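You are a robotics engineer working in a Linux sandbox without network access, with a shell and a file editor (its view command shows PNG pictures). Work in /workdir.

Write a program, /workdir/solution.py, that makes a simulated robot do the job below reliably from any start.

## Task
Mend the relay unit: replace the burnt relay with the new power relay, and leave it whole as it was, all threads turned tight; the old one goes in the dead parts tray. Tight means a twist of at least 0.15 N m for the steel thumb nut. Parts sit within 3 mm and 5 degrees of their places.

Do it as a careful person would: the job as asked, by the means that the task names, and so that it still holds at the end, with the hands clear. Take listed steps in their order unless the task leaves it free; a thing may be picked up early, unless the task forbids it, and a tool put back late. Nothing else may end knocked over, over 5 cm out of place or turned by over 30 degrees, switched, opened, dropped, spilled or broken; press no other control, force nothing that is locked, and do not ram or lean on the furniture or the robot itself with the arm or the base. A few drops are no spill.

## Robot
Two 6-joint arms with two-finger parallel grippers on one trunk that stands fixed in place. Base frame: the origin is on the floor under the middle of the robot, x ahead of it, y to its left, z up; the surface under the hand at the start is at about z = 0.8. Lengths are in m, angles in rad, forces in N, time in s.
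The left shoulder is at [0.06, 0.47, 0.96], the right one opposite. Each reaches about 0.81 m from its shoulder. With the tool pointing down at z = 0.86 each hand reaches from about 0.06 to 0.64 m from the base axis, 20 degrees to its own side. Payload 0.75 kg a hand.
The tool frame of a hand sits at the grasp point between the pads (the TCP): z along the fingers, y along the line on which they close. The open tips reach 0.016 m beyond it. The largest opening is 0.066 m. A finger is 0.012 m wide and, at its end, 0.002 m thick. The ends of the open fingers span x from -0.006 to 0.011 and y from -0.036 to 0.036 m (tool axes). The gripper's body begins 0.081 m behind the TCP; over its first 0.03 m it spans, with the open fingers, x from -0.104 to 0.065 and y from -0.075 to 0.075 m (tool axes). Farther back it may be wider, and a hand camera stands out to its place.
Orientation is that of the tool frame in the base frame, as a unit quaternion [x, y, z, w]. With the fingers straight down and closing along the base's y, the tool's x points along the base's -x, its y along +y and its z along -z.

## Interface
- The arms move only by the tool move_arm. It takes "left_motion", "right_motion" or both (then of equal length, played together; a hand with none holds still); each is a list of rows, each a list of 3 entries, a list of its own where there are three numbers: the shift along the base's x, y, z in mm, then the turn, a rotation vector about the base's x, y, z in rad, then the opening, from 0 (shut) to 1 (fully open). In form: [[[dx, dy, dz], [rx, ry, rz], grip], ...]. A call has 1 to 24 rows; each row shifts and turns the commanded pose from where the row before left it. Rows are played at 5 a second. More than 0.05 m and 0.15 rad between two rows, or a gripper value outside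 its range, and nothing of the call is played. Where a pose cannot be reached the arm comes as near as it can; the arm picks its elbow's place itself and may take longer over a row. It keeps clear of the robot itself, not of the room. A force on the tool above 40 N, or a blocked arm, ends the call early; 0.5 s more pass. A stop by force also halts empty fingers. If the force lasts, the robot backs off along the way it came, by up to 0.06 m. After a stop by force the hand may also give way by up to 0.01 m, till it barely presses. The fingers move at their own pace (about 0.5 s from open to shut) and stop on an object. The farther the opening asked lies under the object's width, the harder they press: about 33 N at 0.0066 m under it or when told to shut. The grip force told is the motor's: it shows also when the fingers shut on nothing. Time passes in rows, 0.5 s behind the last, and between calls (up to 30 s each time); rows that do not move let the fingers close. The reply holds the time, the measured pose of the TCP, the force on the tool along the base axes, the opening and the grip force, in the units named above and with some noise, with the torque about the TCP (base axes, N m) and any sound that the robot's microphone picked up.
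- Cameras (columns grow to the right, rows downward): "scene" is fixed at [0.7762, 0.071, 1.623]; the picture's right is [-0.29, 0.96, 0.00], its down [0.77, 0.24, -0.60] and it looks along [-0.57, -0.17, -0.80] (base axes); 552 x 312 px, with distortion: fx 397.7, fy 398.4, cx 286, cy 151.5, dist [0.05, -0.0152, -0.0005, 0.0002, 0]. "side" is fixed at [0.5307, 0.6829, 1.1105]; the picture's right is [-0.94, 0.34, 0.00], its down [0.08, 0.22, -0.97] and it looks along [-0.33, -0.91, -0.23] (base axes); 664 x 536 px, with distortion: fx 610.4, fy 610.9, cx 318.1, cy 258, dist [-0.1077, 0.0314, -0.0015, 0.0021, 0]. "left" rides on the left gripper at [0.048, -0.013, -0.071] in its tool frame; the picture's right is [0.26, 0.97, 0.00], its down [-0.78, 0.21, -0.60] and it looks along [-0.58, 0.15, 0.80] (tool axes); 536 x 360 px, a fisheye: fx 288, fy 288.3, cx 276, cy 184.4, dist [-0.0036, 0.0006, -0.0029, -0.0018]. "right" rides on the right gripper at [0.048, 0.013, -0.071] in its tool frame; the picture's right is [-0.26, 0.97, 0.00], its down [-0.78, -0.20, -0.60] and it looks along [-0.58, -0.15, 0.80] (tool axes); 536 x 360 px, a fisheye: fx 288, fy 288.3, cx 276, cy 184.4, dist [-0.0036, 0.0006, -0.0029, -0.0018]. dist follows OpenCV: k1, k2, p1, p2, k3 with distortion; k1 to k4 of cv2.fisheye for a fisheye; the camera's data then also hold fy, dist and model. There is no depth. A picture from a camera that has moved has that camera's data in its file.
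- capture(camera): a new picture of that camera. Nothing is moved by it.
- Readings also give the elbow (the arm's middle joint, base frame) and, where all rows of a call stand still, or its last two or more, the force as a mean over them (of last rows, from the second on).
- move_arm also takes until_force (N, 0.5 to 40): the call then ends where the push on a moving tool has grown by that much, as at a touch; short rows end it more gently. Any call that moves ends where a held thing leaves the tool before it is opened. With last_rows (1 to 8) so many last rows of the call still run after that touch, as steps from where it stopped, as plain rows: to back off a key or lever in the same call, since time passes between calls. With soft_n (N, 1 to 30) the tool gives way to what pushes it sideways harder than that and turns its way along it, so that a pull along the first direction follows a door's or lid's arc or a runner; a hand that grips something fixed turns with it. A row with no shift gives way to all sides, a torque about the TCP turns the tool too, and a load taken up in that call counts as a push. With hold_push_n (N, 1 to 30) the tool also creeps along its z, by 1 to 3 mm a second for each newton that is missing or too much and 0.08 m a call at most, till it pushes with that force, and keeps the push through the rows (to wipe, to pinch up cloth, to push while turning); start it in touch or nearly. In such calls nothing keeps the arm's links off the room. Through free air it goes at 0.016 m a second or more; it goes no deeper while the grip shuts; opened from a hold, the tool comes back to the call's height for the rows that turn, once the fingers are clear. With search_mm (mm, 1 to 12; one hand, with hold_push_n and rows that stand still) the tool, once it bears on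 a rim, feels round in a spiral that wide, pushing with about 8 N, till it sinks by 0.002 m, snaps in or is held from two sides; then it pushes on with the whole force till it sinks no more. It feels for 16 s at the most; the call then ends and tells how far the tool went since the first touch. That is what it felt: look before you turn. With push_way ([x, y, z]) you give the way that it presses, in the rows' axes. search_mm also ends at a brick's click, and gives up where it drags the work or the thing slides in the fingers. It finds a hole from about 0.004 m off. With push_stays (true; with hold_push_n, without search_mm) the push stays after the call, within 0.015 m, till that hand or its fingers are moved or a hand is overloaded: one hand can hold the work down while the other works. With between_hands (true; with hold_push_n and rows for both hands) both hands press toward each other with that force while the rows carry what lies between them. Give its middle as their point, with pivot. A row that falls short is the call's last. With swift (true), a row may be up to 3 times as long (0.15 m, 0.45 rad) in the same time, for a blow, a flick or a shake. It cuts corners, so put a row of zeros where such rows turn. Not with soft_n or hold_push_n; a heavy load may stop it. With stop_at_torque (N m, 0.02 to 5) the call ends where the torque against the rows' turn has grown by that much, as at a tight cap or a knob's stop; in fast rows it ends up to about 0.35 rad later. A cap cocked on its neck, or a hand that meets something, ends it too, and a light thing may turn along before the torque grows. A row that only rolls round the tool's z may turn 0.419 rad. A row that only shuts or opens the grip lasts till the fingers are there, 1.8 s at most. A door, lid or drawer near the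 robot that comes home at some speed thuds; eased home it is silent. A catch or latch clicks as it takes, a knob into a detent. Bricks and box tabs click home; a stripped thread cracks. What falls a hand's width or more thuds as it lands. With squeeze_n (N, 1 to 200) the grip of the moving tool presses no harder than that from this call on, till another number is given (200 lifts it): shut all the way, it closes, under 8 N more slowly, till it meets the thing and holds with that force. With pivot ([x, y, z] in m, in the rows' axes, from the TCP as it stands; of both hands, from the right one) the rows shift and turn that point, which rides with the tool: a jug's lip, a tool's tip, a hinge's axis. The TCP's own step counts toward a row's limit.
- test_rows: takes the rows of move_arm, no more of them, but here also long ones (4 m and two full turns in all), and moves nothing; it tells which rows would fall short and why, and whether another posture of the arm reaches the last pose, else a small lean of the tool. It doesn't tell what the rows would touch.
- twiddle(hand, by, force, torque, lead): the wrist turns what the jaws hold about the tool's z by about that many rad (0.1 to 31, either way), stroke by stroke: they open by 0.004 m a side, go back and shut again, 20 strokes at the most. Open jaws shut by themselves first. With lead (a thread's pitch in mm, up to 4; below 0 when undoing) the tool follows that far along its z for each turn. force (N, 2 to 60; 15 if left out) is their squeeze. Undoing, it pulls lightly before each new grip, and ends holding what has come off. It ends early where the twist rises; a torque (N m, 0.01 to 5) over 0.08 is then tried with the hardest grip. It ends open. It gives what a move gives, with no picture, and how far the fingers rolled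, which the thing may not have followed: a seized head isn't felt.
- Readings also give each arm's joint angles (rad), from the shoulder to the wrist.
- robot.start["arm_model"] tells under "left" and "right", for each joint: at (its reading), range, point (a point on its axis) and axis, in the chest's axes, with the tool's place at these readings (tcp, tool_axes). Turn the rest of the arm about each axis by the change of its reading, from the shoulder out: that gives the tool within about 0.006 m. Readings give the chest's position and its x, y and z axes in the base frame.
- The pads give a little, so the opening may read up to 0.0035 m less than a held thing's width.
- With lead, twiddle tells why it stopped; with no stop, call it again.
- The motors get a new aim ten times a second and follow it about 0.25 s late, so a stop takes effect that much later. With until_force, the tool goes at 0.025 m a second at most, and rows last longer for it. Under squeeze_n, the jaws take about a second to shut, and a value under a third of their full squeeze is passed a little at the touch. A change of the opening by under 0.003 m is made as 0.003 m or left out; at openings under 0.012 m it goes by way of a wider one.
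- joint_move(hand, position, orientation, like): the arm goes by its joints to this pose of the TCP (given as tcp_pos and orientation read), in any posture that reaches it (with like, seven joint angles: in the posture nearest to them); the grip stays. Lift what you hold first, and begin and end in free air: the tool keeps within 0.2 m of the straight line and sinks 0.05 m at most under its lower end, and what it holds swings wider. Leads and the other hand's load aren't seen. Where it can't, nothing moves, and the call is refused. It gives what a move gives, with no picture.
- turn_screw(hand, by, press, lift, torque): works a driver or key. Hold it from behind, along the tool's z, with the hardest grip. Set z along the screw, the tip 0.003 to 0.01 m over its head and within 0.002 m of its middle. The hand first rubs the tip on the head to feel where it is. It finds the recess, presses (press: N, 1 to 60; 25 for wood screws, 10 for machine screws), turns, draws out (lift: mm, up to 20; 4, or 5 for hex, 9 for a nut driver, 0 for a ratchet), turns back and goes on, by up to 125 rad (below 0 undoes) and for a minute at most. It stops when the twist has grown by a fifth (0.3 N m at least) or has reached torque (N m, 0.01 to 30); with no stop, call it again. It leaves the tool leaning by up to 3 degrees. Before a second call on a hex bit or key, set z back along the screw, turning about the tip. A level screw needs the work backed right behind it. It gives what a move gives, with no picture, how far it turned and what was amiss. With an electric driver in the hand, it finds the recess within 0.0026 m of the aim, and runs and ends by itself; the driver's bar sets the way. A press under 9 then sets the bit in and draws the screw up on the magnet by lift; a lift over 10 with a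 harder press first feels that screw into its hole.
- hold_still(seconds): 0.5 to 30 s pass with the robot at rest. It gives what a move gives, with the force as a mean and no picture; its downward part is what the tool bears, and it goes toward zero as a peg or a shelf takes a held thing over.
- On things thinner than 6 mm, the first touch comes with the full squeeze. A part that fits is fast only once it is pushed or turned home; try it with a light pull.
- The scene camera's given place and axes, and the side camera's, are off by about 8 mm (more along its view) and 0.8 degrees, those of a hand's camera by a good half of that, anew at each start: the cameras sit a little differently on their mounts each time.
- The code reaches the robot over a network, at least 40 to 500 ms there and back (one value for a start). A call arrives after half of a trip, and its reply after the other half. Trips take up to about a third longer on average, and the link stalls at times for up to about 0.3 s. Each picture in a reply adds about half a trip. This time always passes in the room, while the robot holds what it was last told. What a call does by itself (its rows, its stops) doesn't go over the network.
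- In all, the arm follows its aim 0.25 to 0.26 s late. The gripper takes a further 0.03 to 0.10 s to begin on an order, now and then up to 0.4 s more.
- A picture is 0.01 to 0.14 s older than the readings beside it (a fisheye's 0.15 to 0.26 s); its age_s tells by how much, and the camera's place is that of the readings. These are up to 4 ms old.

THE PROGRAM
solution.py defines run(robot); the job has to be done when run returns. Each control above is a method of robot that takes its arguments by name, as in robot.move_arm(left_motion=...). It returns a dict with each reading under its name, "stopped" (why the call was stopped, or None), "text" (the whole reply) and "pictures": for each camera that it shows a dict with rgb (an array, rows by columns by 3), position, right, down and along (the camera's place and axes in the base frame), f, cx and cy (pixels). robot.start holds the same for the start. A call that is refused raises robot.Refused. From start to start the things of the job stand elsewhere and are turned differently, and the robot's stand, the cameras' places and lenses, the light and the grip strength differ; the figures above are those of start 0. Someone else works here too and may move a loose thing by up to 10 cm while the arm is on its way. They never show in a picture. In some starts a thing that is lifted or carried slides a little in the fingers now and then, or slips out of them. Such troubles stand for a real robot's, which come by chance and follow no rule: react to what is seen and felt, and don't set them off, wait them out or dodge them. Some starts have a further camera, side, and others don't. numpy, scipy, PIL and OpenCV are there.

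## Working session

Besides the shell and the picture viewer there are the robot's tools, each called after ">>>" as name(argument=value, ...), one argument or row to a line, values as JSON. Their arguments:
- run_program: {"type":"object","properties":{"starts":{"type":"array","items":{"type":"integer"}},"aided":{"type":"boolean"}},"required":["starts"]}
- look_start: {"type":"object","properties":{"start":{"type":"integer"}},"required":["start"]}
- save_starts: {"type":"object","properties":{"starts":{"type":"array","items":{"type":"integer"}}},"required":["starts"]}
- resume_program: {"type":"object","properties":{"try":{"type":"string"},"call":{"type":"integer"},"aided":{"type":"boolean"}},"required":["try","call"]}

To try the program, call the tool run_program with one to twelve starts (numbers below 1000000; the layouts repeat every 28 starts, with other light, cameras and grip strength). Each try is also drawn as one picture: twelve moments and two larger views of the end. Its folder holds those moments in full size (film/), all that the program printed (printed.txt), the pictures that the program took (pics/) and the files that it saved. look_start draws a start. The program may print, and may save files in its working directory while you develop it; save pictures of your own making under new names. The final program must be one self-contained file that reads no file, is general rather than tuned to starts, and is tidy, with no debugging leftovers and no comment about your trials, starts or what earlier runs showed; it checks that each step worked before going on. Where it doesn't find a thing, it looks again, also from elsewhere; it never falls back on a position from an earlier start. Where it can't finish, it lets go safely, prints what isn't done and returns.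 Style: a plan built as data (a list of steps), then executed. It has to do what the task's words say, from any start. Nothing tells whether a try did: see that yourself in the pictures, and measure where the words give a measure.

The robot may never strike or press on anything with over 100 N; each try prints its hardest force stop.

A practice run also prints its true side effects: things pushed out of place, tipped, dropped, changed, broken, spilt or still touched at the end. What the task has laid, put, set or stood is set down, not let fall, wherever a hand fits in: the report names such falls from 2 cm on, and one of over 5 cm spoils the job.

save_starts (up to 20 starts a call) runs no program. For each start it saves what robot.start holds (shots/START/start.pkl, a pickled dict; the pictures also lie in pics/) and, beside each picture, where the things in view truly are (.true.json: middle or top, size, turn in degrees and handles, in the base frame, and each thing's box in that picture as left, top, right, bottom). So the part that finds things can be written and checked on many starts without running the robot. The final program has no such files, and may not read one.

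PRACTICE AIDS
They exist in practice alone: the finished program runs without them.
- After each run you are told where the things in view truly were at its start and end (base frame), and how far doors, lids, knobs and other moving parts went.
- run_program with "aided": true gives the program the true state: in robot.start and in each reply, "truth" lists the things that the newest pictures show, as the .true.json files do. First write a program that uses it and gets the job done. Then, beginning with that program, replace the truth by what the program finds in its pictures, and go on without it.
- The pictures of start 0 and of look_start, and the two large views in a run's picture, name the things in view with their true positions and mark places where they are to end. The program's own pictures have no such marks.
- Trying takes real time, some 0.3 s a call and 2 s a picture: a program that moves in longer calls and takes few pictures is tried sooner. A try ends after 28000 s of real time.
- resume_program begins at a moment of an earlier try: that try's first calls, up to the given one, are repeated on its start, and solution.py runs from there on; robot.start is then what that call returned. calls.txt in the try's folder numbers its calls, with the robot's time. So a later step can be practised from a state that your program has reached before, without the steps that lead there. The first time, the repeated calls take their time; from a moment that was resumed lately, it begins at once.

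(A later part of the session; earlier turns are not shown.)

```bash
cd /workdir && cat src/b_vision2.py dev/wrap.py dev/lib.py dev/dbg.py
```

```text
RELAY_MIDDLE = shift(z=0.029)


def relay_skin():
    """Patches of the new relay's surface about its middle: place, normal times area, paint."""
    patches = []
    for paint, low, high, count in ((0, (-14, -12, 14.2), (14, 12, 45), (6, 6, 7)),
                                    (2, (-14, -12, 9), (14, 12, 14.2), (6, 6, 2)),
                                    (3, (-8, -9, 0), (8, 9, 9), (4, 4, 2))):
        cell = np.subtract(high, low) / count
        for index in np.ndindex(*count):
            for axis in range(3):
                for side, last in ((-1, 0), (1, count[axis] - 1)):
                    normal = np.eye(3)[axis] * side
                    point = low + (np.add(index, 0.5) + normal / 2) * cell
                    if index[axis] == last and (axis < 2 or (paint, side) in ((0, 1), (2, -1))):
                        label = axis == 2 and paint == 0 and abs(point[0]) < 10 and abs(point[1]) < 9
                        patches.append(np.r_[point * MM, normal * cell.prod() / cell[axis], paint + label])
    patches = np.array(patches)
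    return apply(inv(RELAY_MIDDLE), patches[:, :3]), patches[:, 3:6], patches[:, 6].astype(int)


def orange_patches(picture, near, radius):
    """Place, pixels and area of the orange patches of a relay's size around a place, nearest first."""
    found = []
    for blob in blobs(picture.orange(), 25):
        place = picture.on_level(blob.mean(0), near[2])[0]
        area = len(blob) * (norm(place - picture.pose[:3, 3]) / picture.focal[0] / MM) ** 2
        if 300 < area < 2000 and norm(place - near) < radius:
            found.append((place, blob, area))
    return sorted(found, key=lambda patch: norm(patch[0] - near))


def meeting_point(eyes, rays, near):
    """The point nearest to some rays, drawn faintly toward a guess."""
    across = np.eye(3) - rays[:, :, None] * rays[:, None]
    pull = 0.002 * np.eye(3)
    return np.linalg.solve(across.sum(0) + pull, np.einsum("nij,nj->i", across, eyes) + pull @ near)


def paint_maps(picture, blob):
    """How well each pixel suits the relay's orange case, its label, its black foot and its pins."""
    warm, _, light = picture.hues(0.4)
    hull = cv2.fillConvexPoly(np.zeros(warm.shape, np.uint8), cv2.convexHull(blob.astype(np.int32)), 1)
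    lead = picture.smooth[..., 0] - picture.smooth[..., 2] * np.exp(picture.grey[0] - picture.grey[2])
    orange = picture.orange() & grown(hull, 2) & (lead > 0.3 * cv2.dilate(lead, np.ones((3, 3))))
    bench = np.median(light[grown(hull, 16) & ~grown(hull, 6)])
    plain, lighter = np.clip(4 * warm + 1.4, -0.4, 0.8), np.clip(2 * (light - bench), 0, 1)
    label = np.where(orange | ~grown(hull, 1), -1, 3 * lighter - 1)
    foot = np.where(orange, -1, np.where(hull, plain - 1.4 * lighter, plain))
    pins = np.where(grown(hull, 2), 0, lighter * (plain > 0.4))
    maps = np.dstack([orange * 2 - 1, label, foot, pins]) * ~picture.hidden[..., None]
    return cv2.GaussianBlur(maps.astype(np.float32), (0, 0), 1.2)


def match_relay(views, near):
    """The new relay's pose, however it lies, from (picture, orange blob) pairs."""
    points, normals, paint = relay_skin()
    maps = [paint_maps(picture, blob) for picture, blob in views]
    eyes = np.array([picture.pose[:3, 3] for picture, _ in views])

    def locate(pixels):
        rays = [picture.pose[:3, :3] @ picture.rays(p)[0] for (picture, _), p in zip(views, pixels)]
        return meeting_point(eyes, np.array(rays), near)

    def merit(turns, place):
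        total, middles = 0, []
        for (picture, blob), suits, eye in zip(views, maps, eyes):
            lens = (picture.pixels(place + np.eye(3) * MM) - picture.pixels(place)) / MM
            sight = turns.transpose(0, 2, 1) @ (eye - place)
            area = np.maximum(sight @ normals.T - (points * normals).sum(1), 0) / norm(eye - place)
            spread = points @ turns.transpose(0, 2, 1) @ lens / (1 - sight @ points.T / (sight[0] @ sight[0]))[..., None]
            orange = area * (paint == 0) + 1e-6
            middles.append(blob.mean(0) - np.einsum("np,npk->nk", orange, spread) / orange.sum(1)[:, None])
            index = np.clip(np.rint(spread + middles[-1][:, None]).astype(int), 0, picture.size - 1)
            total = total + (area * suits[index[..., 1], index[..., 0], paint]).sum(1) / 1000
        return total / len(views), np.array(middles)

    place, chance = locate([blob.mean(0) for _, blob in views]), np.random.default_rng(0)
    turns = Rotation.random(6000, random_state=0).as_matrix()
    place = locate(np.median(merit(turns[:200], place)[1], 1))
    turns = turns[np.argsort(-merit(turns, place)[0])[:100]]
    for stride in (0.14, 0.1, 0.07, 0.05, 0.03, 0.02):
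        tries = rot(chance.normal(0, stride, (30, 3)) * (np.arange(30) > 0)[:, None]) @ turns[:, None]
        merits, middles = merit(tries.reshape(-1, 3, 3), place)
        turns = tries[np.arange(len(turns)), merits.reshape(-1, 30).argmax(1)]
        best = merits.argmax()
        place = locate(middles[:, best])
    return pose(tries.reshape(-1, 3, 3)[best], place) @ inv(RELAY_MIDDLE), merits[best]


def shade(picture, T, y0, y1):
    """Mean log brightness of a band of the label of the relay at pose T; nan where it is hidden."""
    band = np.mgrid[-9:9:37j, y0:y1:9j, 45:45:1j].reshape(3, -1).T * MM
    pixels = picture.pixels(apply(T, band))
    return np.log(picture.colours(pixels).mean(1) + 5).mean() if picture.inside(pixels).all() else np.nan


class Bench:
    """A map of where the pictures show bare bench."""

    CELL = 0.005

    def __init__(self):
        self.cells = np.mgrid[0.1:0.7:self.CELL, -0.95:0.95:self.CELL, BENCH:BENCH:1j][..., 0].transpose(1, 2, 0)
        self.votes = np.zeros(self.cells.shape[:2])
        self.taken = np.zeros(self.cells.shape[:2], bool)

    def add(self, picture):
        """Bare bench is blue and no brighter than its surroundings; near pictures count most."""
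        warm, green, light = (cv2.medianBlur(hue.astype(np.float32), 5) for hue in picture.hues(1.2))
        blue = (warm < -0.2) & (np.abs(green) < 0.1) & ~picture.hidden
        if blue.mean() < 0.02:
            return
        v, u = np.indices(blue.shape) / 300
        terms = np.dstack([u ** 0, u, v, u * u, u * v, v * v])
        bare = blue & (light < terms @ np.linalg.lstsq(terms[blue], light[blue], rcond=None)[0] + 0.45)
        sight = apply(inv(picture.pose), self.cells)
        pixels = picture.project(sight)
        seen = picture.inside(pixels, 12) & (unit(sight)[..., 2] > 0.55)
        self.votes += seen * (picture.pick(bare, pixels) - 0.55) / norm(sight, axis=2) ** 4

    def take(self, point, radius):
        self.taken |= norm(self.cells[..., :2] - point[:2], axis=2) < radius

    def claim(self, discs, shoulder, wish):
        """A point near the wish and in easy reach, with free bench in these discs (shift along y, radius)."""
        bare = cv2.medianBlur((self.votes > 0).astype(np.uint8), 5) & ~self.taken
        room = cv2.distanceTransform(np.pad(bare, 1), cv2.DIST_L2, 5)[1:-1, 1:-1] * self.CELL
        room[np.abs(norm(self.cells[..., :2] - shoulder[:2], axis=2) - 0.385) > 0.125] = 0
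        spare = np.min([np.roll(room, -round(y / self.CELL), 1) - radius for y, radius in discs], 0)
        merit = np.minimum(spare, 0.005) + 0.1 * np.minimum(spare, 0.03)
        merit -= 0.02 * norm(self.cells[..., :2] - wish[:2], axis=2)
        best = np.unravel_index(merit.argmax(), merit.shape)
        if spare[best] < -0.015:
            raise Trouble("no free place shows on the bench")
        for y, radius in discs:
            self.take(self.cells[best] + [0, y, 0], radius)
        return self.cells[best]

# ---- development wrapper
import traceback,time as _time
class Proxy:
    def __init__(s,robot,n=0): s.r=robot; s.start=robot.start; s.Refused=robot.Refused; s.n=n; s.truth={}; s.t=robot.start.get('time',0)
    def __getattr__(s,name):
        def f(**k):
            try: r=getattr(s.r,name)(**k)
            except s.Refused as e: P('   REFUSED',name,e); s.n+=1; raise
            s.n+=1; s.t=r.get('time',s.t)
            if name=='capture':
                s.seen=[t for t in r.get('truth',[]) if 'centre' in t]
            else:
                x=extra(r)
                x=[y[:130] for y in x if not y.startswith(('truth','stops so far'))]
                if x and x!=s.__dict__.get('last'): P('   !! #%d t%.0f'%(s.n,s.t),x)
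                s.last=x
            return r
        return f
G={'k':0,'job':None}
def tru(name,near=None):
    T=[t for t in getattr(G['job'].link.robot,'seen',[]) if name in t['name']]
    if near is not None: T=sorted(T,key=lambda t:norm(np.array(t['centre'][:2])-near[:2]))[:1]
    return ' '.join('T[%s y%s t%s]'%(' '.join('%.0f'%(c*1000) for c in t['centre']),t['yaw'],t['tilt']) for t in T)
NAMES={'relay unit':'relay unit','dead parts tray':'tray','cover':'unit cover','thumb nut':'nut','new relay':'power relay','burnt relay':'burnt'}
def mm(v): return '['+' '.join('%.1f'%x for x in np.ravel(v)*1000)+']'
def patch(cls,name,after=None,before=None):
    old=getattr(cls,name)
    def new(self,*a,**k):
        c=before(self,*a,**k) if before else None
        r=old(self,*a,**k)
        if after: after(self,r,c,*a,**k)
        return r
    setattr(cls,name,new)
def now(): r=G['job'].link.robot; return '#%d t%.0f'%(r.n,r.t)
def _shot(s,r,c,*a,**k):
    G['k']+=1; r.k=G['k']; G['shot']=r
def _keep(r):
    d=dict(r.__dict__); d.pop('smooth'); d['hidden']=np.packbits(d['hidden']); keep('p%03d'%r.k,d=d)
patch(Arm,'shoot',_shot)
def _look(s,r,c):
    r.mount=s.mount; r.hold=s.hold if s.load else None; _keep(r)
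    if s.load: P('   look p%03d'%r.k,s.load.name,'dhold',mm(gap(c,s.hold)),'hold',mm(s.hold[:3,3]),'fit %.2f/%d'%G.get('fit',(0,0)),tru(NAMES[s.load.name],s.tool[:3,3]))
patch(Hand,'look',_look,lambda s:s.hold)
_bf=best_fit
def best_fit(*a,**k):
    f=_bf(*a,**k); G['fit']=(f.score,f.count); G['last']=f; return f
def _refit(s,r,c,shot,guesses):
    P('   see p%03d'%shot.k,s.name,'OK' if r else 'FAIL','%.2f/%d'%G['fit'],'d',mm(gap(c,G['last'].pose)),'at',mm(s.pose[:3,3]),'%.1f'%np.degrees(heading(s.pose)),tru(NAMES[s.name],s.pose[:3,3]))
    shot.fit=G['last'].pose; shot.guess=c; shot.shape=(s.shape.points,s.shape.ways,s.shape.solids); _keep(shot)
patch(Thing,'refit',_refit,lambda s,*a:s.pose)
def _creep(s,r,c,way,stride,force): P('   creep',s.hand[0],mm(way),r,'went',mm(s.tool[:3,3]-c),'F',s.read('force'),now())
patch(Arm,'creep',_creep,lambda s,*a:s.tool[:3,3])
def _go(s,r,c,goal,within=0.004,step=0):
    e=gap(s.tool,goal)
    if norm(e[:3])>within*1.6+0.0004 or norm(e[3:])>(0.02 if within<0.004 else 0.07): P('   go off',s.hand[0],within,mm(e),now())
patch(Arm,'go',_go)
patch(Arm,'find_axis',lambda s,r,c,end:P('   axis changed by',mm(s.axis-c),'sag',mm(s.axis-s.read_pose()[:3,2]),'tool z',mm(s.tool[:3,2])),lambda s,e:s.axis.copy())
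patch(Hand,'grasp',lambda s,r,c,t:P('  grasp',s.hand,t.name,'w',s.width,'f',s.read('grip_force'),'hold',mm(s.hold[:3,3]),'moved',mm(s.tool[:3,3]-c),now()),lambda s,t:s.tool[:3,3])
patch(Hand,'release',lambda s,r,c,*a:P('  release',s.hand,c.name,mm(c.pose[:3,3]),'z',mm(c.pose[:3,2]),now()),lambda s,*a:s.load)
patch(Job,'stroke',lambda s,r,c,nut,angle,*a,**k:P('   stroke %.1f %.2f'%(nut.rise*1000,angle),r,'turned %.2f'%(nut.hand.joints()[5]-c),'err',mm(nut.hand.tool[:3,3]-s.aim_at_nut(nut,nut.rise)),now()),lambda s,nut,*a,**k:nut.hand.joints()[5])
patch(Job,'stands_proud',lambda s,r,c,h,t,p:P('  proud',t.name,'%.1f'%(r*1000),'%.2f/%d'%G['fit'],tru(NAMES[t.name],p()[:3,3])))
patch(Job,'find_relay',lambda s,r,c:P('  relay p%03d'%G['k'],mm(apply(s.relay.pose,[0,0,0.0225])),'axis',s.relay.pose[:3,2],'head %.0f'%np.degrees(heading(s.relay.pose)),'merit %.2f'%G['merit'],tru('power relay',s.relay.pose[:3,3]),now()))
patch(Job,'side_grip',lambda s,r,c,o:P('  side grip z',r[:3,2],'y',r[:3,1],'crowd %.0f'%(1000*s.crowding(r,o)),'roll %.1f'%s.right.roll_at(r)))
patch(Job,'survey',lambda s,r,c,h,a:P('  cal',h.hand,np.degrees(h.offsets),mm(r[:3,3]),'%.1f'%np.degrees(heading(r)),tru('relay unit'),now()))
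patch(Job,'map_bench',lambda s,r,c:P('  spare',mm(s.spare),[(n.hand.hand,mm(n.spot[:2,3])) for n in s.nuts]))
patch(Job,'find_burnt',lambda s,r,c:P('  socket',s.socket,tru('burnt')))
patch(Job,'line_up',lambda s,r,c,h,p:P('  lined',mm(gap(h.carried,p())),now()))
patch(Job,'seat',lambda s,r,c,h,p,*a:P('  seated',mm(gap(p,h.carried)),now()))
PLAN=[(e[0],getattr(Job,e[1].__name__ if e[1].__name__!='new' else 0),*e[2:]) for e in PLAN]
_mr=match_relay
def match_relay(*a):
    r=_mr(*a); G['merit']=r[1]; P('   match',[v[0].k for v in a[0]],'%.2f'%r[1]); return r
def print(*a):
    import builtins; builtins.print(*a); P('PRINT',now(),*a)
def dump(job,name):
    r,job.link.robot,rep,job.link.reply=job.link.robot,None,job.link.reply,None
    def st(o): return {k:v for k,v in o.__dict__.items() if k not in('link',)}
    things=[job.unit,job.tray,job.cover,*job.nuts,job.relay,job.burnt]
    d=dict(n=r.n,k=G['k'],hands=[{**st(h),'load':things.index(h.load) if h.load else None} for h in job.hands],
           things=[{k:(v.hand if k=='hand' else v) for k,v in st(t).items() if k in('pose','fitted','stud','hand','spot','lost','rise')} for t in things],
           bench=st(job.bench),rest={k:v for k,v in st(job).items() if isinstance(v,(np.ndarray,int,float,type(None)))},start={k:r.start[k] for k in r.start if k!='pictures'},cams={c:{k:v for k,v in p.items() if k!='rgb'} for c,p in r.start['pictures'].items()})
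    job.link.robot,job.link.reply=r,rep; keep(name,**d)
def load(robot,path):
    d=pickle.load(open(path,'rb')); p=Proxy(robot,d['n']); G['k']=d['k']; reply=robot.start; p.start={**d['start'],'pictures':d['cams']}
    job=Job(p); job.link.reply=reply; things=[job.unit,job.tray,job.cover,*job.nuts,job.relay,job.burnt]
    for h,s in zip(job.hands,d['hands']): h.__dict__.update({**s,'load':None if s['load'] is None else things[s['load']]})
    for t,s in zip(things,d['things']):
        t.__dict__.update(s)
        if 'hand' in s: t.hand=job.hands[HANDS.index(s['hand'])]
    job.bench.__dict__.update(d['bench']); job.__dict__.update(d['rest']); job.mark(job.cover,job.cover.fitted); return job
RESUME=None; STOP=99
def run(robot):
    first=RESUME[1] if RESUME else 0
    job=G['job']=load(robot,'/workdir/runs/%s/c%02d.pkl'%RESUME) if RESUME else Job(Proxy(robot))
    try:
        for index,entry in enumerate(PLAN[:STOP]):
            if index<first: continue
            dump(job,'c%02d'%index); P('STEP',index,entry[0],now())
            if not attempt(job,*entry):
                job.let_go(); print('Not done:',entry[0]); return
        dump(job,'c%02d'%min(STOP,len(PLAN))); print('Done',now())
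    except Exception: P(traceback.format_exc()); raise
import glob,os,pickle,sys
_cwd=os.getcwd(); os.chdir('/tmp')
for f in sorted(glob.glob('/workdir/src/[a-y]_*.py'))+['/workdir/dev/dbg.py']: exec(compile(open(f).read(),f,'exec'))
os.chdir(_cwd)
def pic(path):
    s=Picture.__new__(Picture); s.__dict__.update(pickle.load(open('/workdir/runs/'+path+'.pkl','rb'))['d'])
    s.smooth=cv2.GaussianBlur(s.rgb.astype(np.float32),(0,0),0.6); s.__dict__.setdefault('grey',np.zeros(3))
    if s.hidden.ndim==1: s.hidden=np.unpackbits(s.hidden)[:s.rgb[...,0].size].reshape(s.rgb.shape[:2])>0
    return s
def sheet(ims,n,f='/workdir/v/a.png'):
    ims=list(ims); H=max(i.shape[0] for i in ims); W=max(i.shape[1] for i in ims)
    ims=[np.pad(i,((0,H-i.shape[0]),(0,W-i.shape[1]),(0,0))) for i in ims]
    while len(ims)%n: ims.append(np.zeros_like(ims[0]))
    cv2.imwrite(f,np.ascontiguousarray(np.vstack([np.hstack(ims[i:i+n]) for i in range(0,len(ims),n)])[...,::-1]))
def ortho(s,T,z,x0,x1,y0,y1,sc=5,gam=0.7,grid=10):
    X,Y=np.meshgrid(np.arange(x0,x1,1/sc),np.arange(y1,y0,-1/sc))
    uv=s.pixels(apply(T,np.stack([X,Y,X*0+z],-1)*MM)).astype(np.float32)
    im=cv2.remap((255*(s.rgb/255.)**gam).astype(np.uint8),uv[...,0],uv[...,1],cv2.INTER_CUBIC)
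    if grid:
        for x in range(int(np.ceil(x0/grid))*grid,int(x1),grid):
            for y in range(int(np.ceil(y0/grid))*grid,int(y1),grid): cv2.circle(im,(int((x-x0)*sc),int((y1-y)*sc)),2 if x==0 or y==0 else 1,(255,0,255),-1)
    return im
class Fixed(Shape):
    cnt=None
    def add(self,p,w):
        self.n=getattr(self,'n',[])+[len(p)]; return Shape.add(self,p,w)
    def line(self,a,b):
        if self.cnt is None: return Shape.line(self,a,b)
        a,way=np.array(a,float),np.subtract(b,a); trim=min(1/norm(way),0.25); sh=np.linspace(trim,1-trim,self.cnt[len(getattr(self,'n',[]))])[:,None]
        return self.add(a+sh*way,way+0*sh)
    def ring(self,x,y,z,r):
        if self.cnt is None: return Shape.ring(self,x,y,z,r)
        a=np.linspace(0,2*np.pi,self.cnt[len(getattr(self,'n',[]))],endpoint=False); sp=np.c_[np.cos(a),np.sin(a),0*a]
        return self.add([x,y,z]+r*sp,np.cross(UP,sp))
def bundle(make,par,obs,step=2,reaches=(6,5,4,3,2,2,2),free=None,prior=2.,spread=[0.001]*3+[0.004]*3):
    """obs: [pic, T(thing in base)]"""
    def mk(p,cnt):
        m=Fixed(step); m.cnt=cnt; make(m,p); return m
    cnt=mk(par,None).n; names=free or list(par); par=dict(par); par0=dict(par); G0=[o[1].copy() for o in obs]
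    for reach in reaches:
        m=mk(par,cnt); dP=[(mk({**par,k:par[k]+0.01},cnt).points-m.points)/0.01 for k in names]
        H=np.eye(len(names))*0.1/prior**2; b=H@np.array([par[k]-par0[k] for k in names]); sc=[]
        for o,g in zip(obs,G0):
            s=o[0]; f=Fit(m,[(s,s.pose)],g if reach>3 else o[1],spread,(reach,reach)); o[1]=f.pose; T=inv(s.pose)@f.pose; sc.append(f.score)
            i,px,n=outline(s,m,T); off,st=s.edges(px,n,reach); r,J=f.misses(np.eye(4),s,inv(s.pose),m.points[i],n,px+n*off[:,None])
            w=np.clip(st/8-0.4,0,1)/(1+(r/max(0.35*reach,0.6))**2)**2
            K=np.stack([(d[i]*J[:,:3]).sum(1) for d in dP],1); W=np.diag(0.25/np.square(spread))
            A=J.T@(J*w[:,None])+W; Bm=J.T@(K*w[:,None]); e=gap(np.eye(4),inv(g)@f.pose)
            H+=K.T@(K*w[:,None])-Bm.T@np.linalg.solve(A,Bm); b+=K.T@(w*r)-Bm.T@np.linalg.solve(A,J.T@(w*r)+W@e)
        x=-np.linalg.solve(H,b)
        for k,v in zip(names,x): par[k]+=v
    sd=0.4*np.sqrt(np.diag(inv(H)))
    print(np.round(sc,2),' '.join('%s=%.2f(%.2f)'%(k,par[k],s_) for k,s_ in zip(names,sd)))
    return par,mk(par,cnt)

# ---- development helpers
import pickle,os
np.set_printoptions(precision=2, suppress=True, linewidth=200)
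_f=open('log.txt','a')
def P(*a): _f.write(" ".join(map(str,a))+"\n"); _f.flush()
def draw(pic,shape,T,sc=2,gam=0.7,im=None,col=(0,255,255)):
    if im is None: im=cv2.resize((255*(pic.rgb/255.)**gam).astype(np.uint8),None,fx=sc,fy=sc,interpolation=cv2.INTER_CUBIC)
    if shape is not None:
        for u in outline(pic,shape,T)[1]: cv2.circle(im,tuple(np.round(((u+0.5)*sc-0.5)*16).astype(int).tolist()),14,col,-1,cv2.LINE_AA,4)
    return im
def save(name,im): cv2.imwrite(name+'.png',np.ascontiguousarray(im[...,::-1]))
def things(r,name): return [t for t in r['truth'] if t['name']==name and 'centre' in t]
def show(A,tag=''):
    r=A.link.reply; h=A.hand
    P(tag,'t',r['time'],'p',A.tool[:3,3]*1000,'F',r[h+'_force'],'T',r[h+'_wrist_torque'],'w',r[h+'_gripper_width'],r[h+'_grip_force'],'roll',r[h+'_joint angles'][6],r['stopped'],extra(r))
def extra(r):
    return [l for l in r['text'].split('\n') if not l.startswith(('time:','left_','right_','chest ','left joints','right joints'))]
def keep(name,**k): pickle.dump(k,open(name+'.pkl','wb'))
def armstate(A): return {k:v for k,v in A.__dict__.items() if k!='link'}
def restore(L,d):
    A=Arm.__new__(Arm); A.__dict__.update(d); A.link=L; return A
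```

```bash
cd /workdir && grep -n "STEP\|PRINT" runs/033_start0/log.txt | cut -c1-150; echo; awk '/STEP 9 /,/STEP 10 /' runs/033_start0/log.txt | cut -c1-200
```

```text
1:STEP 0 find the unit and calibrate the hands #0 t0
4:STEP 1 map the bench #42 t87
9:STEP 2 stand the new relay up #82 t156
31:STEP 3 take off the left nut #189 t342
49:STEP 4 take off the right nut #297 t520
68:STEP 5 take off the cover #391 t676
78:STEP 6 find the burnt relay #434 t740
81:STEP 7 pull out the burnt relay #439 t750
88:STEP 8 lay the burnt relay in the tray #485 t814
98:STEP 9 plug in the new relay #518 t870
141:PRINT #836 t1270 Could not plug in the new relay: the new relay does not go into its place.
181:STEP 10 put the cover on #1107 t1597
200:STEP 11 put the right nut on #1175 t1688
217:STEP 12 tighten the right nut #1222 t1751
238:STEP 13 put the left nut on #1306 t1908
255:STEP 14 tighten the left nut #1360 t1979
267:PRINT #1399 t2030 Could not tighten the left nut: the relay unit does not stay in sight.
278:PRINT #1435 t2080 Could not tighten the left nut: the relay unit does not stay in sight.
291:PRINT #1479 t2139 Could not tighten the left nut: the relay unit does not stay in sight.
304:PRINT #1523 t2198 Could not tighten the left nut: the relay unit does not stay in sight.
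317:PRINT #1569 t2260 Could not tighten the left nut: the relay unit does not stay in sight.
318:PRINT #1570 t2265 Not done: tighten the left nut

STEP 9 plug in the new relay #518 t870
   match [57, 59, 56] 1.06
  relay p060 [376.5 -535.4 822.1] axis [-0.  0.  1.] head -179 merit 1.06 T[377 -533 822 y-180.0 t0] #535 t901
   see p061 new relay OK 0.93/237 d [0.0 -0.3 0.6 -0.4 -3.5 -10.7] at [376.5 -535.7 800.2] 179.9 T[377 -533 822 y-180.0 t0]
   see p062 new relay OK 0.95/241 d [0.4 0.3 -0.0 -7.4 -4.6 -4.1] at [376.9 -535.4 800.2] 179.7 T[377 -533 822 y-180.0 t0]
   creep r [0.6 -0.4 -24.6] True went [1.0 -0.5 -24.7] F [0.9 0.1 3.2] #548 t922
  grasp right new relay w 0.0229 f 32.5 hold [0.5 0.4 46.5] moved [-0.0 -0.3 -0.4] #549 t924
   creep r [0.0 0.0 20.0] True went [0.3 0.6 19.8] F [-0.5  0.7 -5.1] #552 t928
   look p063 new relay dhold [-0.5 -0.2 1.1 2.6 7.1 -1.8] hold [-0.0 0.2 47.6] fit 0.91/146 T[377 -532 842 y180.0 t2]
   look p064 new relay dhold [0.0 0.1 -0.0 -2.4 0.4 -2.2] hold [-0.0 0.3 47.6] fit 0.95/152 T[353 -65 929 y-116.0 t0]
   see p064 relay unit OK 0.95/244 d [-3.7 -2.4 0.4 -2.5 3.3 32.8] at [378.4 -83.7 800.3] -114.2 T[374 -81 849 y-114.0 t0]
   look p065 new relay dhold [-0.1 -0.1 0.2 2.4 0.8 4.0] hold [-0.1 0.2 47.8] fit 0.95/152 T[348 -70 893 y-114.0 t0]
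   see p065 relay unit OK 0.89/204 d [0.2 0.5 -0.2 3.4 -1.9 0.6] at [378.6 -83.2 800.1] -114.1 T[374 -81 849 y-114.0 t0]
   look p066 new relay dhold [0.0 -0.3 -0.1 5.0 -0.8 -1.4] hold [-0.1 -0.0 47.7] fit 0.96/153 T[350 -69 868 y-114.0 t1]
   see p066 relay unit OK 0.91/236 d [0.0 0.4 -0.1 0.5 0.4 -0.3] at [378.6 -82.8 800.0] -114.2 T[374 -81 849 y-114.0 t0]
  lined [-0.1 0.4 0.1 10.1 -2.0 -5.8] #567 t948
   creep r [-0.0 -0.0 -16.0] False went [0.3 1.4 -8.4] F [-3.1 -3.9 26.7] #582 t966
   creep r [0.0 0.0 8.2] False went [-1.5 -1.5 5.4] F [ 0.4  0.3 -2.6] #589 t975
   look p067 new relay dhold [2.1 0.3 -0.3 -8.6 52.8 6.7] hold [2.0 0.3 47.4] fit 0.93/150 T[348 -70 864 y-114.0 t5]
   creep r [-0.0 -0.0 -16.0] False went [0.1 0.8 -8.3] F [-6.6 -6.8 27.3] #610 t1000
   creep r [0.0 0.0 8.2] False went [0.5 0.4 0.4] F [ -6.1  -7.8 -12.5] #616 t1007
   look p068 new relay dhold [1.4 -0.3 -0.3 5.4 32.9 4.0] hold [3.4 0.0 47.1] fit 0.92/151 T[350 -68 859 y-114.0 t6]
   creep r [-0.0 -0.0 -16.0] False went [0.5 2.2 -5.4] F [-2.3  0.3 26.2] #643 t1039
   creep r [0.0 0.0 6.2] False went [-2.0 -4.6 4.3] F [-2.6 -5.7 -2.9] #649 t1046
   look p069 new relay dhold [2.9 0.1 -0.8 -2.5 70.5 1.7] hold [6.3 0.2 46.3] fit 0.93/152 T[349 -70 866 y-114.0 t10]
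   creep r [-0.0 -0.0 -16.0] False went [1.2 1.9 -2.6] F [ 0.2  0.8 26.5] #675 t1078
   creep r [0.0 0.0 2.8] False went [-0.6 -0.6 0.2] F [-3.4 -3.8  4. ] #679 t1082
   look p070 new relay dhold [2.2 -0.1 -0.9 3.4 58.8 2.2] hold [8.5 0.0 45.5] fit 0.98/161 T[352 -64 865 y-114.0 t12]
   creep r [-0.0 -0.0 -16.0] False went [1.0 1.8 -4.0] F [ 1.6 -0.8 27.9] #703 t1111
   creep r [0.0 0.0 5.7] False went [-0.7 -1.6 0.3] F [-2.2 -3.8 -5.7] #708 t1117
   look p071 new relay dhold [0.2 -0.2 -0.7 4.2 3.7 -10.2] hold [8.7 -0.1 44.7] fit 0.99/161 T[350 -65 862 y-114.0 t12]
   creep r [-0.0 -0.0 -16.0] False went [0.1 2.6 -5.5] F [-1.3  2.7 25.5] #735 t1149
   creep r [0.0 0.0 5.7] False went [-2.2 -5.2 3.1] F [-5.4 -8.  -0.8] #740 t1155
   look p072 new relay dhold [0.9 0.1 -1.0 -3.5 21.3 10.7] hold [9.6 0.0 43.7] fit 0.93/155 T[349 -70 865 y-114.0 t15]
   creep r [-0.0 -0.0 -16.0] False went [0.9 1.5 -2.3] F [ 0.2  3.  24.5] #767 t1187
   creep r [0.0 0.0 2.4] False went [-0.8 -1.2 -0.2] F [-3.2 -5.5  6.4] #771 t1192
   look p073 new relay dhold [2.0 -0.1 -0.8 1.9 57.5 1.0] hold [11.6 -0.0 43.0] fit 0.96/159 T[352 -62 865 y-114.0 t16]
   creep r [-0.0 -0.0 -16.0] False went [1.5 1.7 -5.6] F [ 3.6  3.5 23.7] #798 t1225
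   creep r [0.0 0.0 5.5] False went [-6.2 -4.4 2.7] F [-6.1 -9.3  0.1] #803 t1231
   look p074 new relay dhold [-0.4 -0.1 -1.2 2.6 -11.4 -8.9] hold [11.2 -0.1 41.7] fit 0.98/159 T[345 -67 865 y-114.0 t17]
   creep r [-0.0 -0.0 -16.0] False went [1.2 1.5 -3.4] F [ 5.2  4.2 24.1] #830 t1263
   creep r [0.0 0.0 3.1] False went [-2.1 -2.7 -0.3] F [-4.5 -5.   7.5] #834 t1268
   look p075 new relay dhold [2.7 0.1 -1.2 -3.1 67.1 13.7] hold [13.9 -0.1 40.5] fit 0.81/135 T[354 -64 865 y-114.0 t23]
PRINT #836 t1270 Could not plug in the new relay: the new relay does not go into its place.
   look p076 new relay dhold [1.5 -0.2 -0.8 2.2 67.2 -5.6] hold [15.4 -0.3 39.7] fit 0.86/151 T[349 -70 928 y-113.0 t4]
   see p076 relay unit OK 0.87/202 d [-2.4 0.3 -0.8 0.6 1.9 19.3] at [376.2 -82.5 799.2] -113.0 T[372 -81 849 y-113.0 t0]
   look p077 new relay dhold [0.1 0.3 -0.2 -6.9 -2.0 -0.7] hold [15.4 0.1 39.5] fit 0.92/161 T[346 -73 893 y-112.0 t1]
   see p077 relay unit OK 0.84/166 d [-0.1 -0.0 0.2 -1.8 -2.1 -1.8] at [376.1 -82.5 799.4] -113.2 T[372 -81 849 y-113.0 t0]
   go off r 0.0007 [0.2 -0.5 -0.4 19.1 -7.5 -5.0] #855 t1294
   look p078 new relay dhold [0.1 0.0 0.1 -0.3 3.1 2.4] hold [15.5 0.1 39.6] fit 0.93/161 T[347 -70 868 y-112.0 t1]
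   see p078 relay unit OK 0.82/155 d [0.2 0.3 -0.2 2.6 -2.9 0.8] at [376.3 -82.2 799.3] -113.1 T[372 -81 849 y-113.0 t0]
   look p079 new relay dhold [-0.0 -0.0 -0.1 1.8 -1.8 0.9] hold [15.5 0.1 39.5] fit 0.94/164 T[348 -69 868 y-112.0 t1]
   see p079 relay unit OK 0.82/155 d [-0.0 -0.2 0.0 -0.2 -0.1 -0.8] at [376.3 -82.4 799.3] -113.1 T[372 -81 849 y-113.0 t0]
   look p080 new relay dhold [0.0 -0.0 0.1 0.7 1.4 2.1] hold [15.5 0.0 39.6] fit 0.94/164 T[347 -69 868 y-112.0 t1]
   see p080 relay unit OK 0.81/154 d [-0.2 0.0 0.1 -0.5 0.1 1.1] at [376.1 -82.4 799.4] -113.1 T[372 -81 849 y-113.0 t0]
  lined [-0.3 -0.2 -0.1 22.3 -10.4 3.9] #868 t1308
   creep r [-0.0 -0.0 -16.0] False went [0.5 2.5 -8.9] F [-5.4 -3.6 26.8] #884 t1328
   creep r [0.0 0.0 8.6] False went [-0.5 -2.7 5.0] F [ 0.4  0.3 -4.8] #891 t1336
   look p081 new relay dhold [-0.3 0.1 -0.7 0.0 -7.0 2.6] hold [15.2 0.1 38.9] fit 0.93/161 T[347 -70 864 y-112.0 t1]
   creep r [-0.0 -0.0 -16.0] False went [1.0 2.4 -4.9] F [ 2.6  4.4 25.5] #918 t1368
   creep r [0.0 0.0 4.2] False went [-2.8 -3.8 0.3] F [-2.5 -3.7  0.3] #923 t1374
   look p082 new relay dhold [0.8 -0.0 -1.5 1.5 14.9 1.2] hold [16.0 0.1 37.4] fit 0.76/134 T[346 -71 864 y-112.0 t2]
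   creep r [-0.0 -0.0 -16.0] False went [1.3 2.0 -4.1] F [ 3.   0.6 26. ] #950 t1406
   creep r [0.0 0.0 4.0] False went [-2.8 -2.2 -1.2] F [-2.7 -2.5  2.6] #954 t1411
   look p083 new relay dhold [0.0 0.0 0.0 0.0 0.0 0.0] hold [16.0 0.1 37.4] fit 0.66/116 T[347 -68 862 y-113.0 t5]
   creep r [-0.0 -0.0 -16.0] False went [-0.3 3.0 -8.4] F [-5.2 -2.1 27.6] #980 t1442
   creep r [0.0 0.0 8.4] False went [-0.4 -3.6 4.0] F [-0.5  4.3 -4.1] #987 t1451
   look p084 new relay dhold [0.0 0.0 0.0 0.0 0.0 0.0] hold [16.0 0.1 37.4] fit 0.66/113 T[349 -72 864 y-112.0 t1]
   creep r [-0.0 -0.0 -16.0] False went [-0.3 2.7 -5.6] F [-4.4  3.1 26.4] #1012 t1481
   creep r [0.0 0.0 5.7] False went [0.5 -6.4 0.6] F [-1.5 -2.4 -0.2] #1017 t1487
   look p085 new relay dhold [0.0 0.0 0.0 0.0 0.0 0.0] hold [16.0 0.1 37.4] fit 0.55/95 T[347 -71 864 y-112.0 t1]
   creep r [-0.0 -0.0 -16.0] False went [0.6 2.5 -6.4] F [-0.1  3.6 26.7] #1042 t1517
   creep r [0.0 0.0 6.4] False went [0.4 -3.3 0.8] F [-5.9 -9.9  3.8] #1048 t1525
   look p086 new relay dhold [0.0 0.0 0.0 0.0 0.0 0.0] hold [16.0 0.1 37.4] fit 0.62/105 T[349 -71 864 y-113.0 t4]
   creep r [-0.0 -0.0 -16.0] False went [1.0 1.8 -6.9] F [-0.7  1.2 26.2] #1067 t1547
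   creep r [0.0 0.0 6.8] False went [-2.1 -3.3 1.2] F [-4.7 -6.3 -1. ] #1073 t1555
   look p087 new relay dhold [0.0 0.0 0.0 0.0 0.0 0.0] hold [16.0 0.1 37.4] fit 0.56/96 T[346 -68 865 y-112.0 t6]
   !! #1099 t1586 ['heard: snap']
   creep r [-0.0 -0.0 -16.0] True went [1.1 -0.1 -15.5] F [-1.8 -4.2 19.4] #1099 t1586
  seated [0.3 0.9 -3.4 18.8 -18.8 -21.0] #1099 t1586
  release right new relay [347.9 -74.0 828.3] z [3.1 12.7 999.9] #1102 t1591
   see p088 relay unit OK 0.82/359 d [-1.6 -1.9 0.7 -1.1 2.0 16.9] at [374.6 -84.3 800.1] -112.1 T[371 -82 849 y-112.0 t0]
  proud new relay 1.5 0.94/238 T[345 -71 855 y-112.0 t3]
STEP 10 put the cover on #1107 t1597
```

```bash
cd /workdir && awk '/STEP 13 /,0' runs/033_start0/log.txt | cut -c1-200 | head -50; echo ======; awk '/STEP 11 /,0' runs/033_start4/log.txt | cut -c1-220 | head -50
```

```text
STEP 13 put the left nut on #1306 t1908
   see p107 thumb nut OK 0.89/78 d [-1.1 -0.5 -0.8 -1.0 0.3 0.0] at [558.4 -394.1 795.4] 8.7 T[557 -390 807 y-120.0 t0]
   see p108 thumb nut OK 0.99/87 d [-0.1 0.2 0.7 -1.9 1.6 -0.0] at [558.3 -394.0 796.1] 8.6 T[557 -390 807 y-120.0 t0]
   creep r [-0.2 -0.8 -25.4] True went [-1.6 -1.0 -25.2] F [-10.7  -1.7   0. ] #1321 t1929
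  grasp right thumb nut w 0.022 f 32.9 hold [-0.8 -0.7 20.3] moved [0.5 0.8 0.1] #1322 t1930
   creep r [0.0 0.0 20.0] True went [1.7 0.2 20.9] F [12.3  0.7 -1.6] #1326 t1936
   look p109 thumb nut dhold [-1.7 0.5 -0.2 4.5 -63.7 -0.1] hold [-2.5 -0.2 20.1] fit 0.81/48 T[558 -389 828 y-120.0 t1]
   look p110 thumb nut dhold [0.1 -0.0 1.1 -2.6 105.8 0.4] hold [-2.4 -0.2 21.2] fit 0.82/49 T[410 -22 934 y-82.0 t2]
   see p110 relay unit OK 0.90/74 d [0.2 -0.6 -0.1 0.7 3.6 -3.2] at [375.4 -85.6 799.5] -112.4 T[371 -83 849 y-112.0 t0]
   look p111 thumb nut dhold [0.3 0.0 -0.3 -0.7 9.1 0.1] hold [-2.1 -0.1 20.9] fit 0.93/56 T[408 -23 912 y-81.0 t0]
   see p111 relay unit OK 0.93/67 d [0.3 0.6 -0.2 0.8 -2.4 2.8] at [375.7 -85.0 799.2] -112.2 T[371 -83 849 y-112.0 t0]
   look p112 thumb nut dhold [0.0 0.0 -0.0 -1.0 0.1 0.1] hold [-2.1 -0.1 20.9] fit 0.95/57 T[408 -22 911 y-81.0 t0]
   see p112 relay unit OK 0.94/68 d [-0.0 -0.2 -0.0 -0.2 0.3 -0.0] at [375.7 -85.2 799.2] -112.2 T[371 -83 849 y-112.0 t0]
  lined [0.2 -0.4 -0.4 10.6 -4.7 -13.1] #1342 t1956
   creep r [-0.0 -0.0 -14.0] False went [-0.1 -0.1 -12.6] F [ 9.6 11.1  5.1] #1358 t1976
  seated [0.2 0.3 -1.3 3.2 -6.7 17.0] #1358 t1976
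  release right thumb nut [413.2 -24.6 889.0] z [-6.6 -3.2 1000.0] #1360 t1979
STEP 14 tighten the left nut #1360 t1979
   see p113 relay unit OK 0.68/91 d [-0.7 -0.1 -0.1 2.4 5.3 -1.7] at [375.0 -85.4 799.1] -112.3 T[371 -83 849 y-112.0 t0]
   see p114 relay unit FAIL 0.62/81 d [0.1 0.6 0.1 8.5 4.3 3.4] at [375.0 -85.4 799.1] -112.3 T[371 -83 849 y-112.0 t0]
   see p115 relay unit OK 0.91/426 d [0.2 0.4 1.0 -0.8 -2.6 1.3] at [375.2 -84.9 800.1] -112.2 T[371 -83 849 y-112.0 t0]
   see p116 relay unit OK 0.66/89 d [-0.1 -0.4 -1.0 3.2 3.2 -0.3] at [375.0 -85.3 799.1] -112.3 T[371 -83 849 y-112.0 t0]
   see p117 relay unit FAIL 0.62/83 d [0.1 0.3 0.2 4.0 2.5 1.6] at [375.0 -85.3 799.1] -112.3 T[371 -83 849 y-112.0 t0]
   see p118 relay unit OK 0.91/413 d [0.1 0.6 0.9 -3.6 -2.7 0.5] at [375.2 -84.8 800.0] -112.2 T[371 -83 849 y-112.0 t0]
   see p119 relay unit OK 0.68/91 d [-0.3 -0.7 -0.5 -0.8 0.8 -2.1] at [374.9 -85.5 799.4] -112.4 T[371 -83 849 y-112.0 t0]
   see p120 relay unit FAIL 0.65/84 d [0.1 0.5 -0.4 10.0 5.1 3.6] at [374.9 -85.5 799.4] -112.4 T[371 -83 849 y-112.0 t0]
   see p121 relay unit OK 0.90/393 d [0.6 0.4 0.5 -0.1 -3.0 1.3] at [375.5 -85.1 799.9] -112.3 T[371 -83 849 y-112.0 t0]
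   see p122 relay unit FAIL 0.65/87 d [-0.4 -0.1 -0.7 5.9 4.7 1.1] at [375.5 -85.1 799.9] -112.3 T[371 -83 849 y-112.0 t0]
   see p123 relay unit OK 0.90/422 d [-0.2 0.2 0.1 0.6 1.2 0.4] at [375.3 -84.9 800.1] -112.3 T[371 -83 849 y-112.0 t0]
PRINT #1399 t2030 Could not tighten the left nut: the relay unit does not stay in sight.
   see p124 relay unit FAIL 0.66/88 d [-0.2 -0.3 -0.9 5.2 5.2 0.2] at [375.3 -84.9 800.1] -112.3 T[371 -83 849 y-112.0 t0]
   see p125 relay unit OK 0.89/405 d [-0.0 0.0 0.0 0.8 -0.1 0.5] at [375.2 -84.9 800.1] -112.2 T[371 -83 849 y-112.0 t0]
   see p126 relay unit OK 0.68/92 d [-0.3 -0.5 -0.8 2.1 3.7 -1.3] at [374.9 -85.4 799.3] -112.3 T[371 -83 849 y-112.0 t0]
   see p127 relay unit FAIL 0.61/81 d [0.3 0.4 -0.1 5.3 2.4 2.4] at [374.9 -85.4 799.3] -112.3 T[371 -83 849 y-112.0 t0]
   see p128 relay unit OK 0.91/427 d [0.3 0.4 1.0 -2.7 -3.5 1.2] at [375.2 -85.0 800.3] -112.2 T[371 -83 849 y-112.0 t0]
   see p129 relay unit OK 0.67/91 d [-0.1 -0.7 -0.8 -2.9 1.0 -2.7] at [375.1 -85.6 799.5] -112.4 T[371 -83 849 y-112.0 t0]
   see p130 relay unit FAIL 0.61/80 d [0.1 0.8 -0.5 13.5 6.9 5.2] at [375.1 -85.6 799.5] -112.4 T[371 -83 849 y-112.0 t0]
   see p131 relay unit OK 0.90/408 d [0.1 0.8 0.5 3.4 -0.2 2.8] at [375.3 -84.8 800.0] -112.2 T[371 -83 849 y-112.0 t0]
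   see p132 relay unit FAIL 0.66/89 d [-0.1 -0.9 -0.5 -2.0 -0.3 -2.1] at [375.3 -84.8 800.0] -112.2 T[371 -83 849 y-112.0 t0]
   see p133 relay unit OK 0.90/422 d [-0.1 0.1 -0.1 0.5 -0.1 0.3] at [375.1 -84.7 800.0] -112.2 T[371 -83 849 y-112.0 t0]
PRINT #1435 t2080 Could not tighten the left nut: the relay unit does not stay in sight.
   see p134 relay unit OK 0.67/90 d [-0.1 -1.2 -0.3 -5.0 -0.2 -3.4] at [375.0 -85.9 799.7] -112.4 T[371 -83 849 y-112.0 t0]
   see p135 relay unit FAIL 0.61/81 d [0.1 0.8 -0.5 12.3 6.0 4.4] at [375.0 -85.9 799.7] -112.4 T[371 -83 849 y-112.0 t0]
   see p136 relay unit OK 0.89/416 d [0.3 0.8 0.3 4.9 -0.3 3.0] at [375.4 -85.1 800.0] -112.2 T[371 -83 849 y-112.0 t0]
   see p137 relay unit OK 0.68/91 d [-0.4 -0.2 -0.7 1.6 3.4 -1.3] at [375.0 -85.3 799.4] -112.3 T[371 -83 849 y-112.0 t0]
   see p138 relay unit FAIL 0.60/78 d [0.1 0.4 -0.1 7.6 3.8 3.1] at [375.0 -85.3 799.4] -112.3 T[371 -83 849 y-112.0 t0]
   see p139 relay unit OK 0.90/420 d [0.0 0.4 0.7 -1.9 -2.6 1.5] at [375.0 -84.9 800.1] -112.2 T[371 -83 849 y-112.0 t0]
   see p140 relay unit OK 0.68/94 d [0.0 -0.4 -0.6 4.6 3.0 -0.6] at [375.0 -85.3 799.5] -112.3 T[371 -83 849 y-112.0 t0]
   see p141 relay unit FAIL 0.62/81 d [0.0 0.4 -0.1 3.7 2.5 1.8] at [375.0 -85.3 799.5] -112.3 T[371 -83 849 y-112.0 t0]
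   see p142 relay unit OK 0.90/423 d [0.3 0.3 0.6 -5.7 -4.0 0.1] at [375.3 -85.0 800.0] -112.2 T[371 -83 849 y-112.0 t0]
======
STEP 11 put the right nut on #640 t896
   see p079 thumb nut OK 0.92/81 d [1.0 -1.4 -2.4 -0.1 0.8 -0.0] at [375.7 -612.1 796.1] -24.1 T[376 -603 807 y-91.0 t0]
   see p080 thumb nut OK 0.89/78 d [-0.1 0.3 0.8 0.3 1.1 0.0] at [375.6 -611.8 796.9] -24.2 T[376 -603 807 y-91.0 t0]
   creep r [0.2 -0.7 -25.2] True went [-0.2 -1.2 -25.5] F [1.3 0.7 3.5] #653 t912
  grasp right thumb nut w 0.022 f 33.0 hold [0.1 0.2 19.3] moved [0.3 0.4 -0.4] #654 t914
   creep r [0.0 0.0 20.0] True went [0.5 -0.0 19.9] F [-2.  -1.2 -4.2] #657 t917
   look p081 thumb nut dhold [0.4 -0.6 -0.3 -3.6 2.3 0.0] hold [0.5 -0.4 19.0] fit 0.85/50 T[376 -604 828 y-92.0 t2]
   !! #660 t920 ['stopped in row 4 (right hand): the held thing left the tool; the commanded pose is now the measured one']
PRINT #663 t925 Could not put the right nut on: the thumb nut slipped out of the right hand.
   see p082 relay unit OK 0.87/151 d [-0.3 -0.3 -0.5 -0.8 5.8 1.1] at [492.7 -151.6 799.8] -70.8 T[485 -141 849 y-70.0 t0]
   see p083 thumb nut OK 0.67/60 d [17.4 42.8 -119.3 -16.4 -21.5 -0.0] at [393.8 -568.5 794.4] -25.0 T[395 -559 807 y41.0 t180]
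   see p084 thumb nut OK 0.74/65 d [1.8 0.5 -2.7 -0.6 -0.1 -0.0] at [395.6 -568.0 791.7] -16.4 T[395 -559 807 y41.0 t180]
   see p085 thumb nut OK 0.76/67 d [0.0 0.3 0.3 -0.8 0.3 -0.0] at [395.6 -567.7 791.9] -16.3 T[395 -559 807 y41.0 t180]
   creep r [-0.6 -0.1 -25.0] False went [-0.2 0.5 -21.7] F [-0.7  1.4 12.1] #684 t951
  grasp right thumb nut w 0.0223 f 33.0 hold [0.2 2.8 23.1] moved [-0.9 -3.5 -0.2] #686 t954
   creep r [0.0 0.0 20.0] True went [0.5 1.4 20.8] F [-0.3 -0.4 -5.5] #690 t958
   look p086 thumb nut dhold [0.0 0.0 0.0 0.0 0.0 0.0] hold [0.2 2.8 23.1] fit 0.29/18 T[395 -561 829 y40.0 t179]
   look p087 thumb nut dhold [0.0 0.0 0.0 0.0 0.0 0.0] hold [0.2 2.8 23.1] fit 0.33/24 T[521 -206 942 y86.0 t179]
   see p087 relay unit OK 0.80/109 d [-0.2 0.0 0.2 -0.9 1.3 1.0] at [492.5 -151.5 799.9] -70.8 T[485 -141 849 y-70.0 t0]
   look p088 thumb nut dhold [0.0 0.0 0.0 0.0 0.0 0.0] hold [0.2 2.8 23.1] fit 0.36/24 T[520 -206 917 y86.0 t179]
   see p088 relay unit OK 0.76/81 d [-0.2 -0.3 -0.3 0.2 -2.1 -2.1] at [492.3 -151.9 799.6] -70.9 T[485 -141 849 y-70.0 t0]
  lined [0.1 -0.1 0.2 3.3 -4.5 -13.2] #706 t975
   creep r [-0.0 -0.0 -14.0] False went [-0.2 -0.4 -10.8] F [9.1 4.  5.2] #714 t983
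  seated [-0.1 -0.2 -0.8 5.0 -11.9 13.0] #714 t983
  release right thumb nut [526.8 -214.0 889.8] z [-11.9 -5.1 999.9] #716 t986
STEP 12 tighten the right nut #716 t986
   see p089 relay unit FAIL 0.62/116 d [0.1 0.1 0.1 1.9 1.4 0.9] at [492.3 -151.9 799.6] -70.9 T[485 -141 849 y-70.0 t0]
   see p090 relay unit OK 0.84/361 d [0.8 0.0 0.1 6.5 -4.5 2.7] at [493.1 -151.8 799.8] -70.8 T[485 -141 849 y-70.0 t0]
   see p091 relay unit FAIL 0.65/124 d [-0.6 0.5 0.0 -4.6 6.2 -1.5] at [493.1 -151.8 799.8] -70.8 T[485 -141 849 y-70.0 t0]
   see p092 relay unit OK 0.82/350 d [-0.1 -0.0 0.2 -3.0 -0.4 0.2] at [493.0 -151.8 800.0] -70.7 T[485 -141 849 y-70.0 t0]
   see p093 relay unit FAIL 0.62/116 d [-0.3 0.4 0.0 -1.9 6.6 -2.7] at [493.0 -151.8 800.0] -70.7 T[485 -141 849 y-70.0 t0]
   see p094 relay unit OK 0.82/351 d [0.0 0.0 -0.0 2.2 0.3 0.6] at [493.0 -151.8 799.9] -70.7 T[485 -141 849 y-70.0 t0]
   see p095 relay unit FAIL 0.63/123 d [-0.5 0.3 -0.0 -3.5 5.8 -2.9] at [493.0 -151.8 799.9] -70.7 T[485 -141 849 y-70.0 t0]
   see p096 relay unit OK 0.84/355 d [-0.1 0.2 0.1 -0.7 0.3 -1.2] at [493.0 -151.7 800.1] -70.8 T[485 -141 849 y-70.0 t0]
PRINT #744 t1015 Could not tighten the right nut: the relay unit does not stay in sight.
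   see p097 relay unit FAIL 0.65/125 d [-0.6 0.2 -0.2 -4.6 6.6 -1.4] at [493.0 -151.7 800.1] -70.8 T[485 -141 849 y-70.0 t0]
   see p098 relay unit OK 0.81/346 d [0.2 -0.0 -0.5 1.4 0.4 1.4] at [493.1 -151.7 799.6] -70.7 T[485 -141 849 y-70.0 t0]
   see p099 relay unit FAIL 0.65/125 d [-0.7 0.2 0.3 -5.0 5.3 -3.1] at [493.1 -151.7 799.6] -70.7 T[485 -141 849 y-70.0 t0]
   see p100 relay unit OK 0.83/355 d [-0.1 -0.4 0.3 -3.0 -0.9 -0.6] at [493.0 -152.0 799.9] -70.7 T[485 -141 849 y-70.0 t0]
   see p101 relay unit FAIL 0.66/126 d [-0.6 0.4 -0.1 -1.9 5.9 -2.4] at [493.0 -152.0 799.9] -70.7 T[485 -141 849 y-70.0 t0]
   see p102 relay unit OK 0.84/358 d [-0.0 0.0 -0.0 1.4 0.4 0.1] at [493.0 -152.0 799.8] -70.7 T[485 -141 849 y-70.0 t0]
   see p103 relay unit FAIL 0.63/120 d [-0.3 0.3 -0.2 -4.5 6.2 -3.1] at [493.0 -152.0 799.8] -70.7 T[485 -141 849 y-70.0 t0]
   see p104 relay unit OK 0.85/362 d [0.2 0.1 0.2 0.4 -0.2 -0.6] at [493.2 -151.9 800.1] -70.8 T[485 -141 849 y-70.0 t0]
PRINT #771 t1046 Could not tighten the right nut: the relay unit does not stay in sight.
   see p105 relay unit FAIL 0.63/121 d [-0.6 0.4 -0.2 -4.3 6.3 -2.5] at [493.2 -151.9 800.1] -70.8 T[485 -141 849 y-70.0 t0]
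   see p106 relay unit OK 0.82/348 d [-0.2 0.2 -0.3 -0.5 0.2 0.5] at [493.0 -151.7 799.7] -70.7 T[485 -141 849 y-70.0 t0]
   see p107 relay unit FAIL 0.65/125 d [-0.5 0.2 -0.1 -3.1 6.1 -2.2] at [493.0 -151.7 799.7] -70.7 T[485 -141 849 y-70.0 t0]
   see p108 relay unit OK 0.83/355 d [-0.0 -0.3 0.2 -1.8 -0.1 -1.1] at [493.0 -152.0 799.9] -70.8 T[485 -141 849 y-70.0 t0]
   see p109 relay unit FAIL 0.63/120 d [-0.4 0.3 -0.0 -1.5 6.1 -1.7] at [493.0 -152.0 799.9] -70.8 T[485 -141 849 y-70.0 t0]
   see p110 relay unit OK 0.83/354 d [0.0 0.1 -0.0 2.1 -0.3 0.4] at [493.1 -151.9 799.9] -70.8 T[485 -141 849 y-70.0 t0]
```

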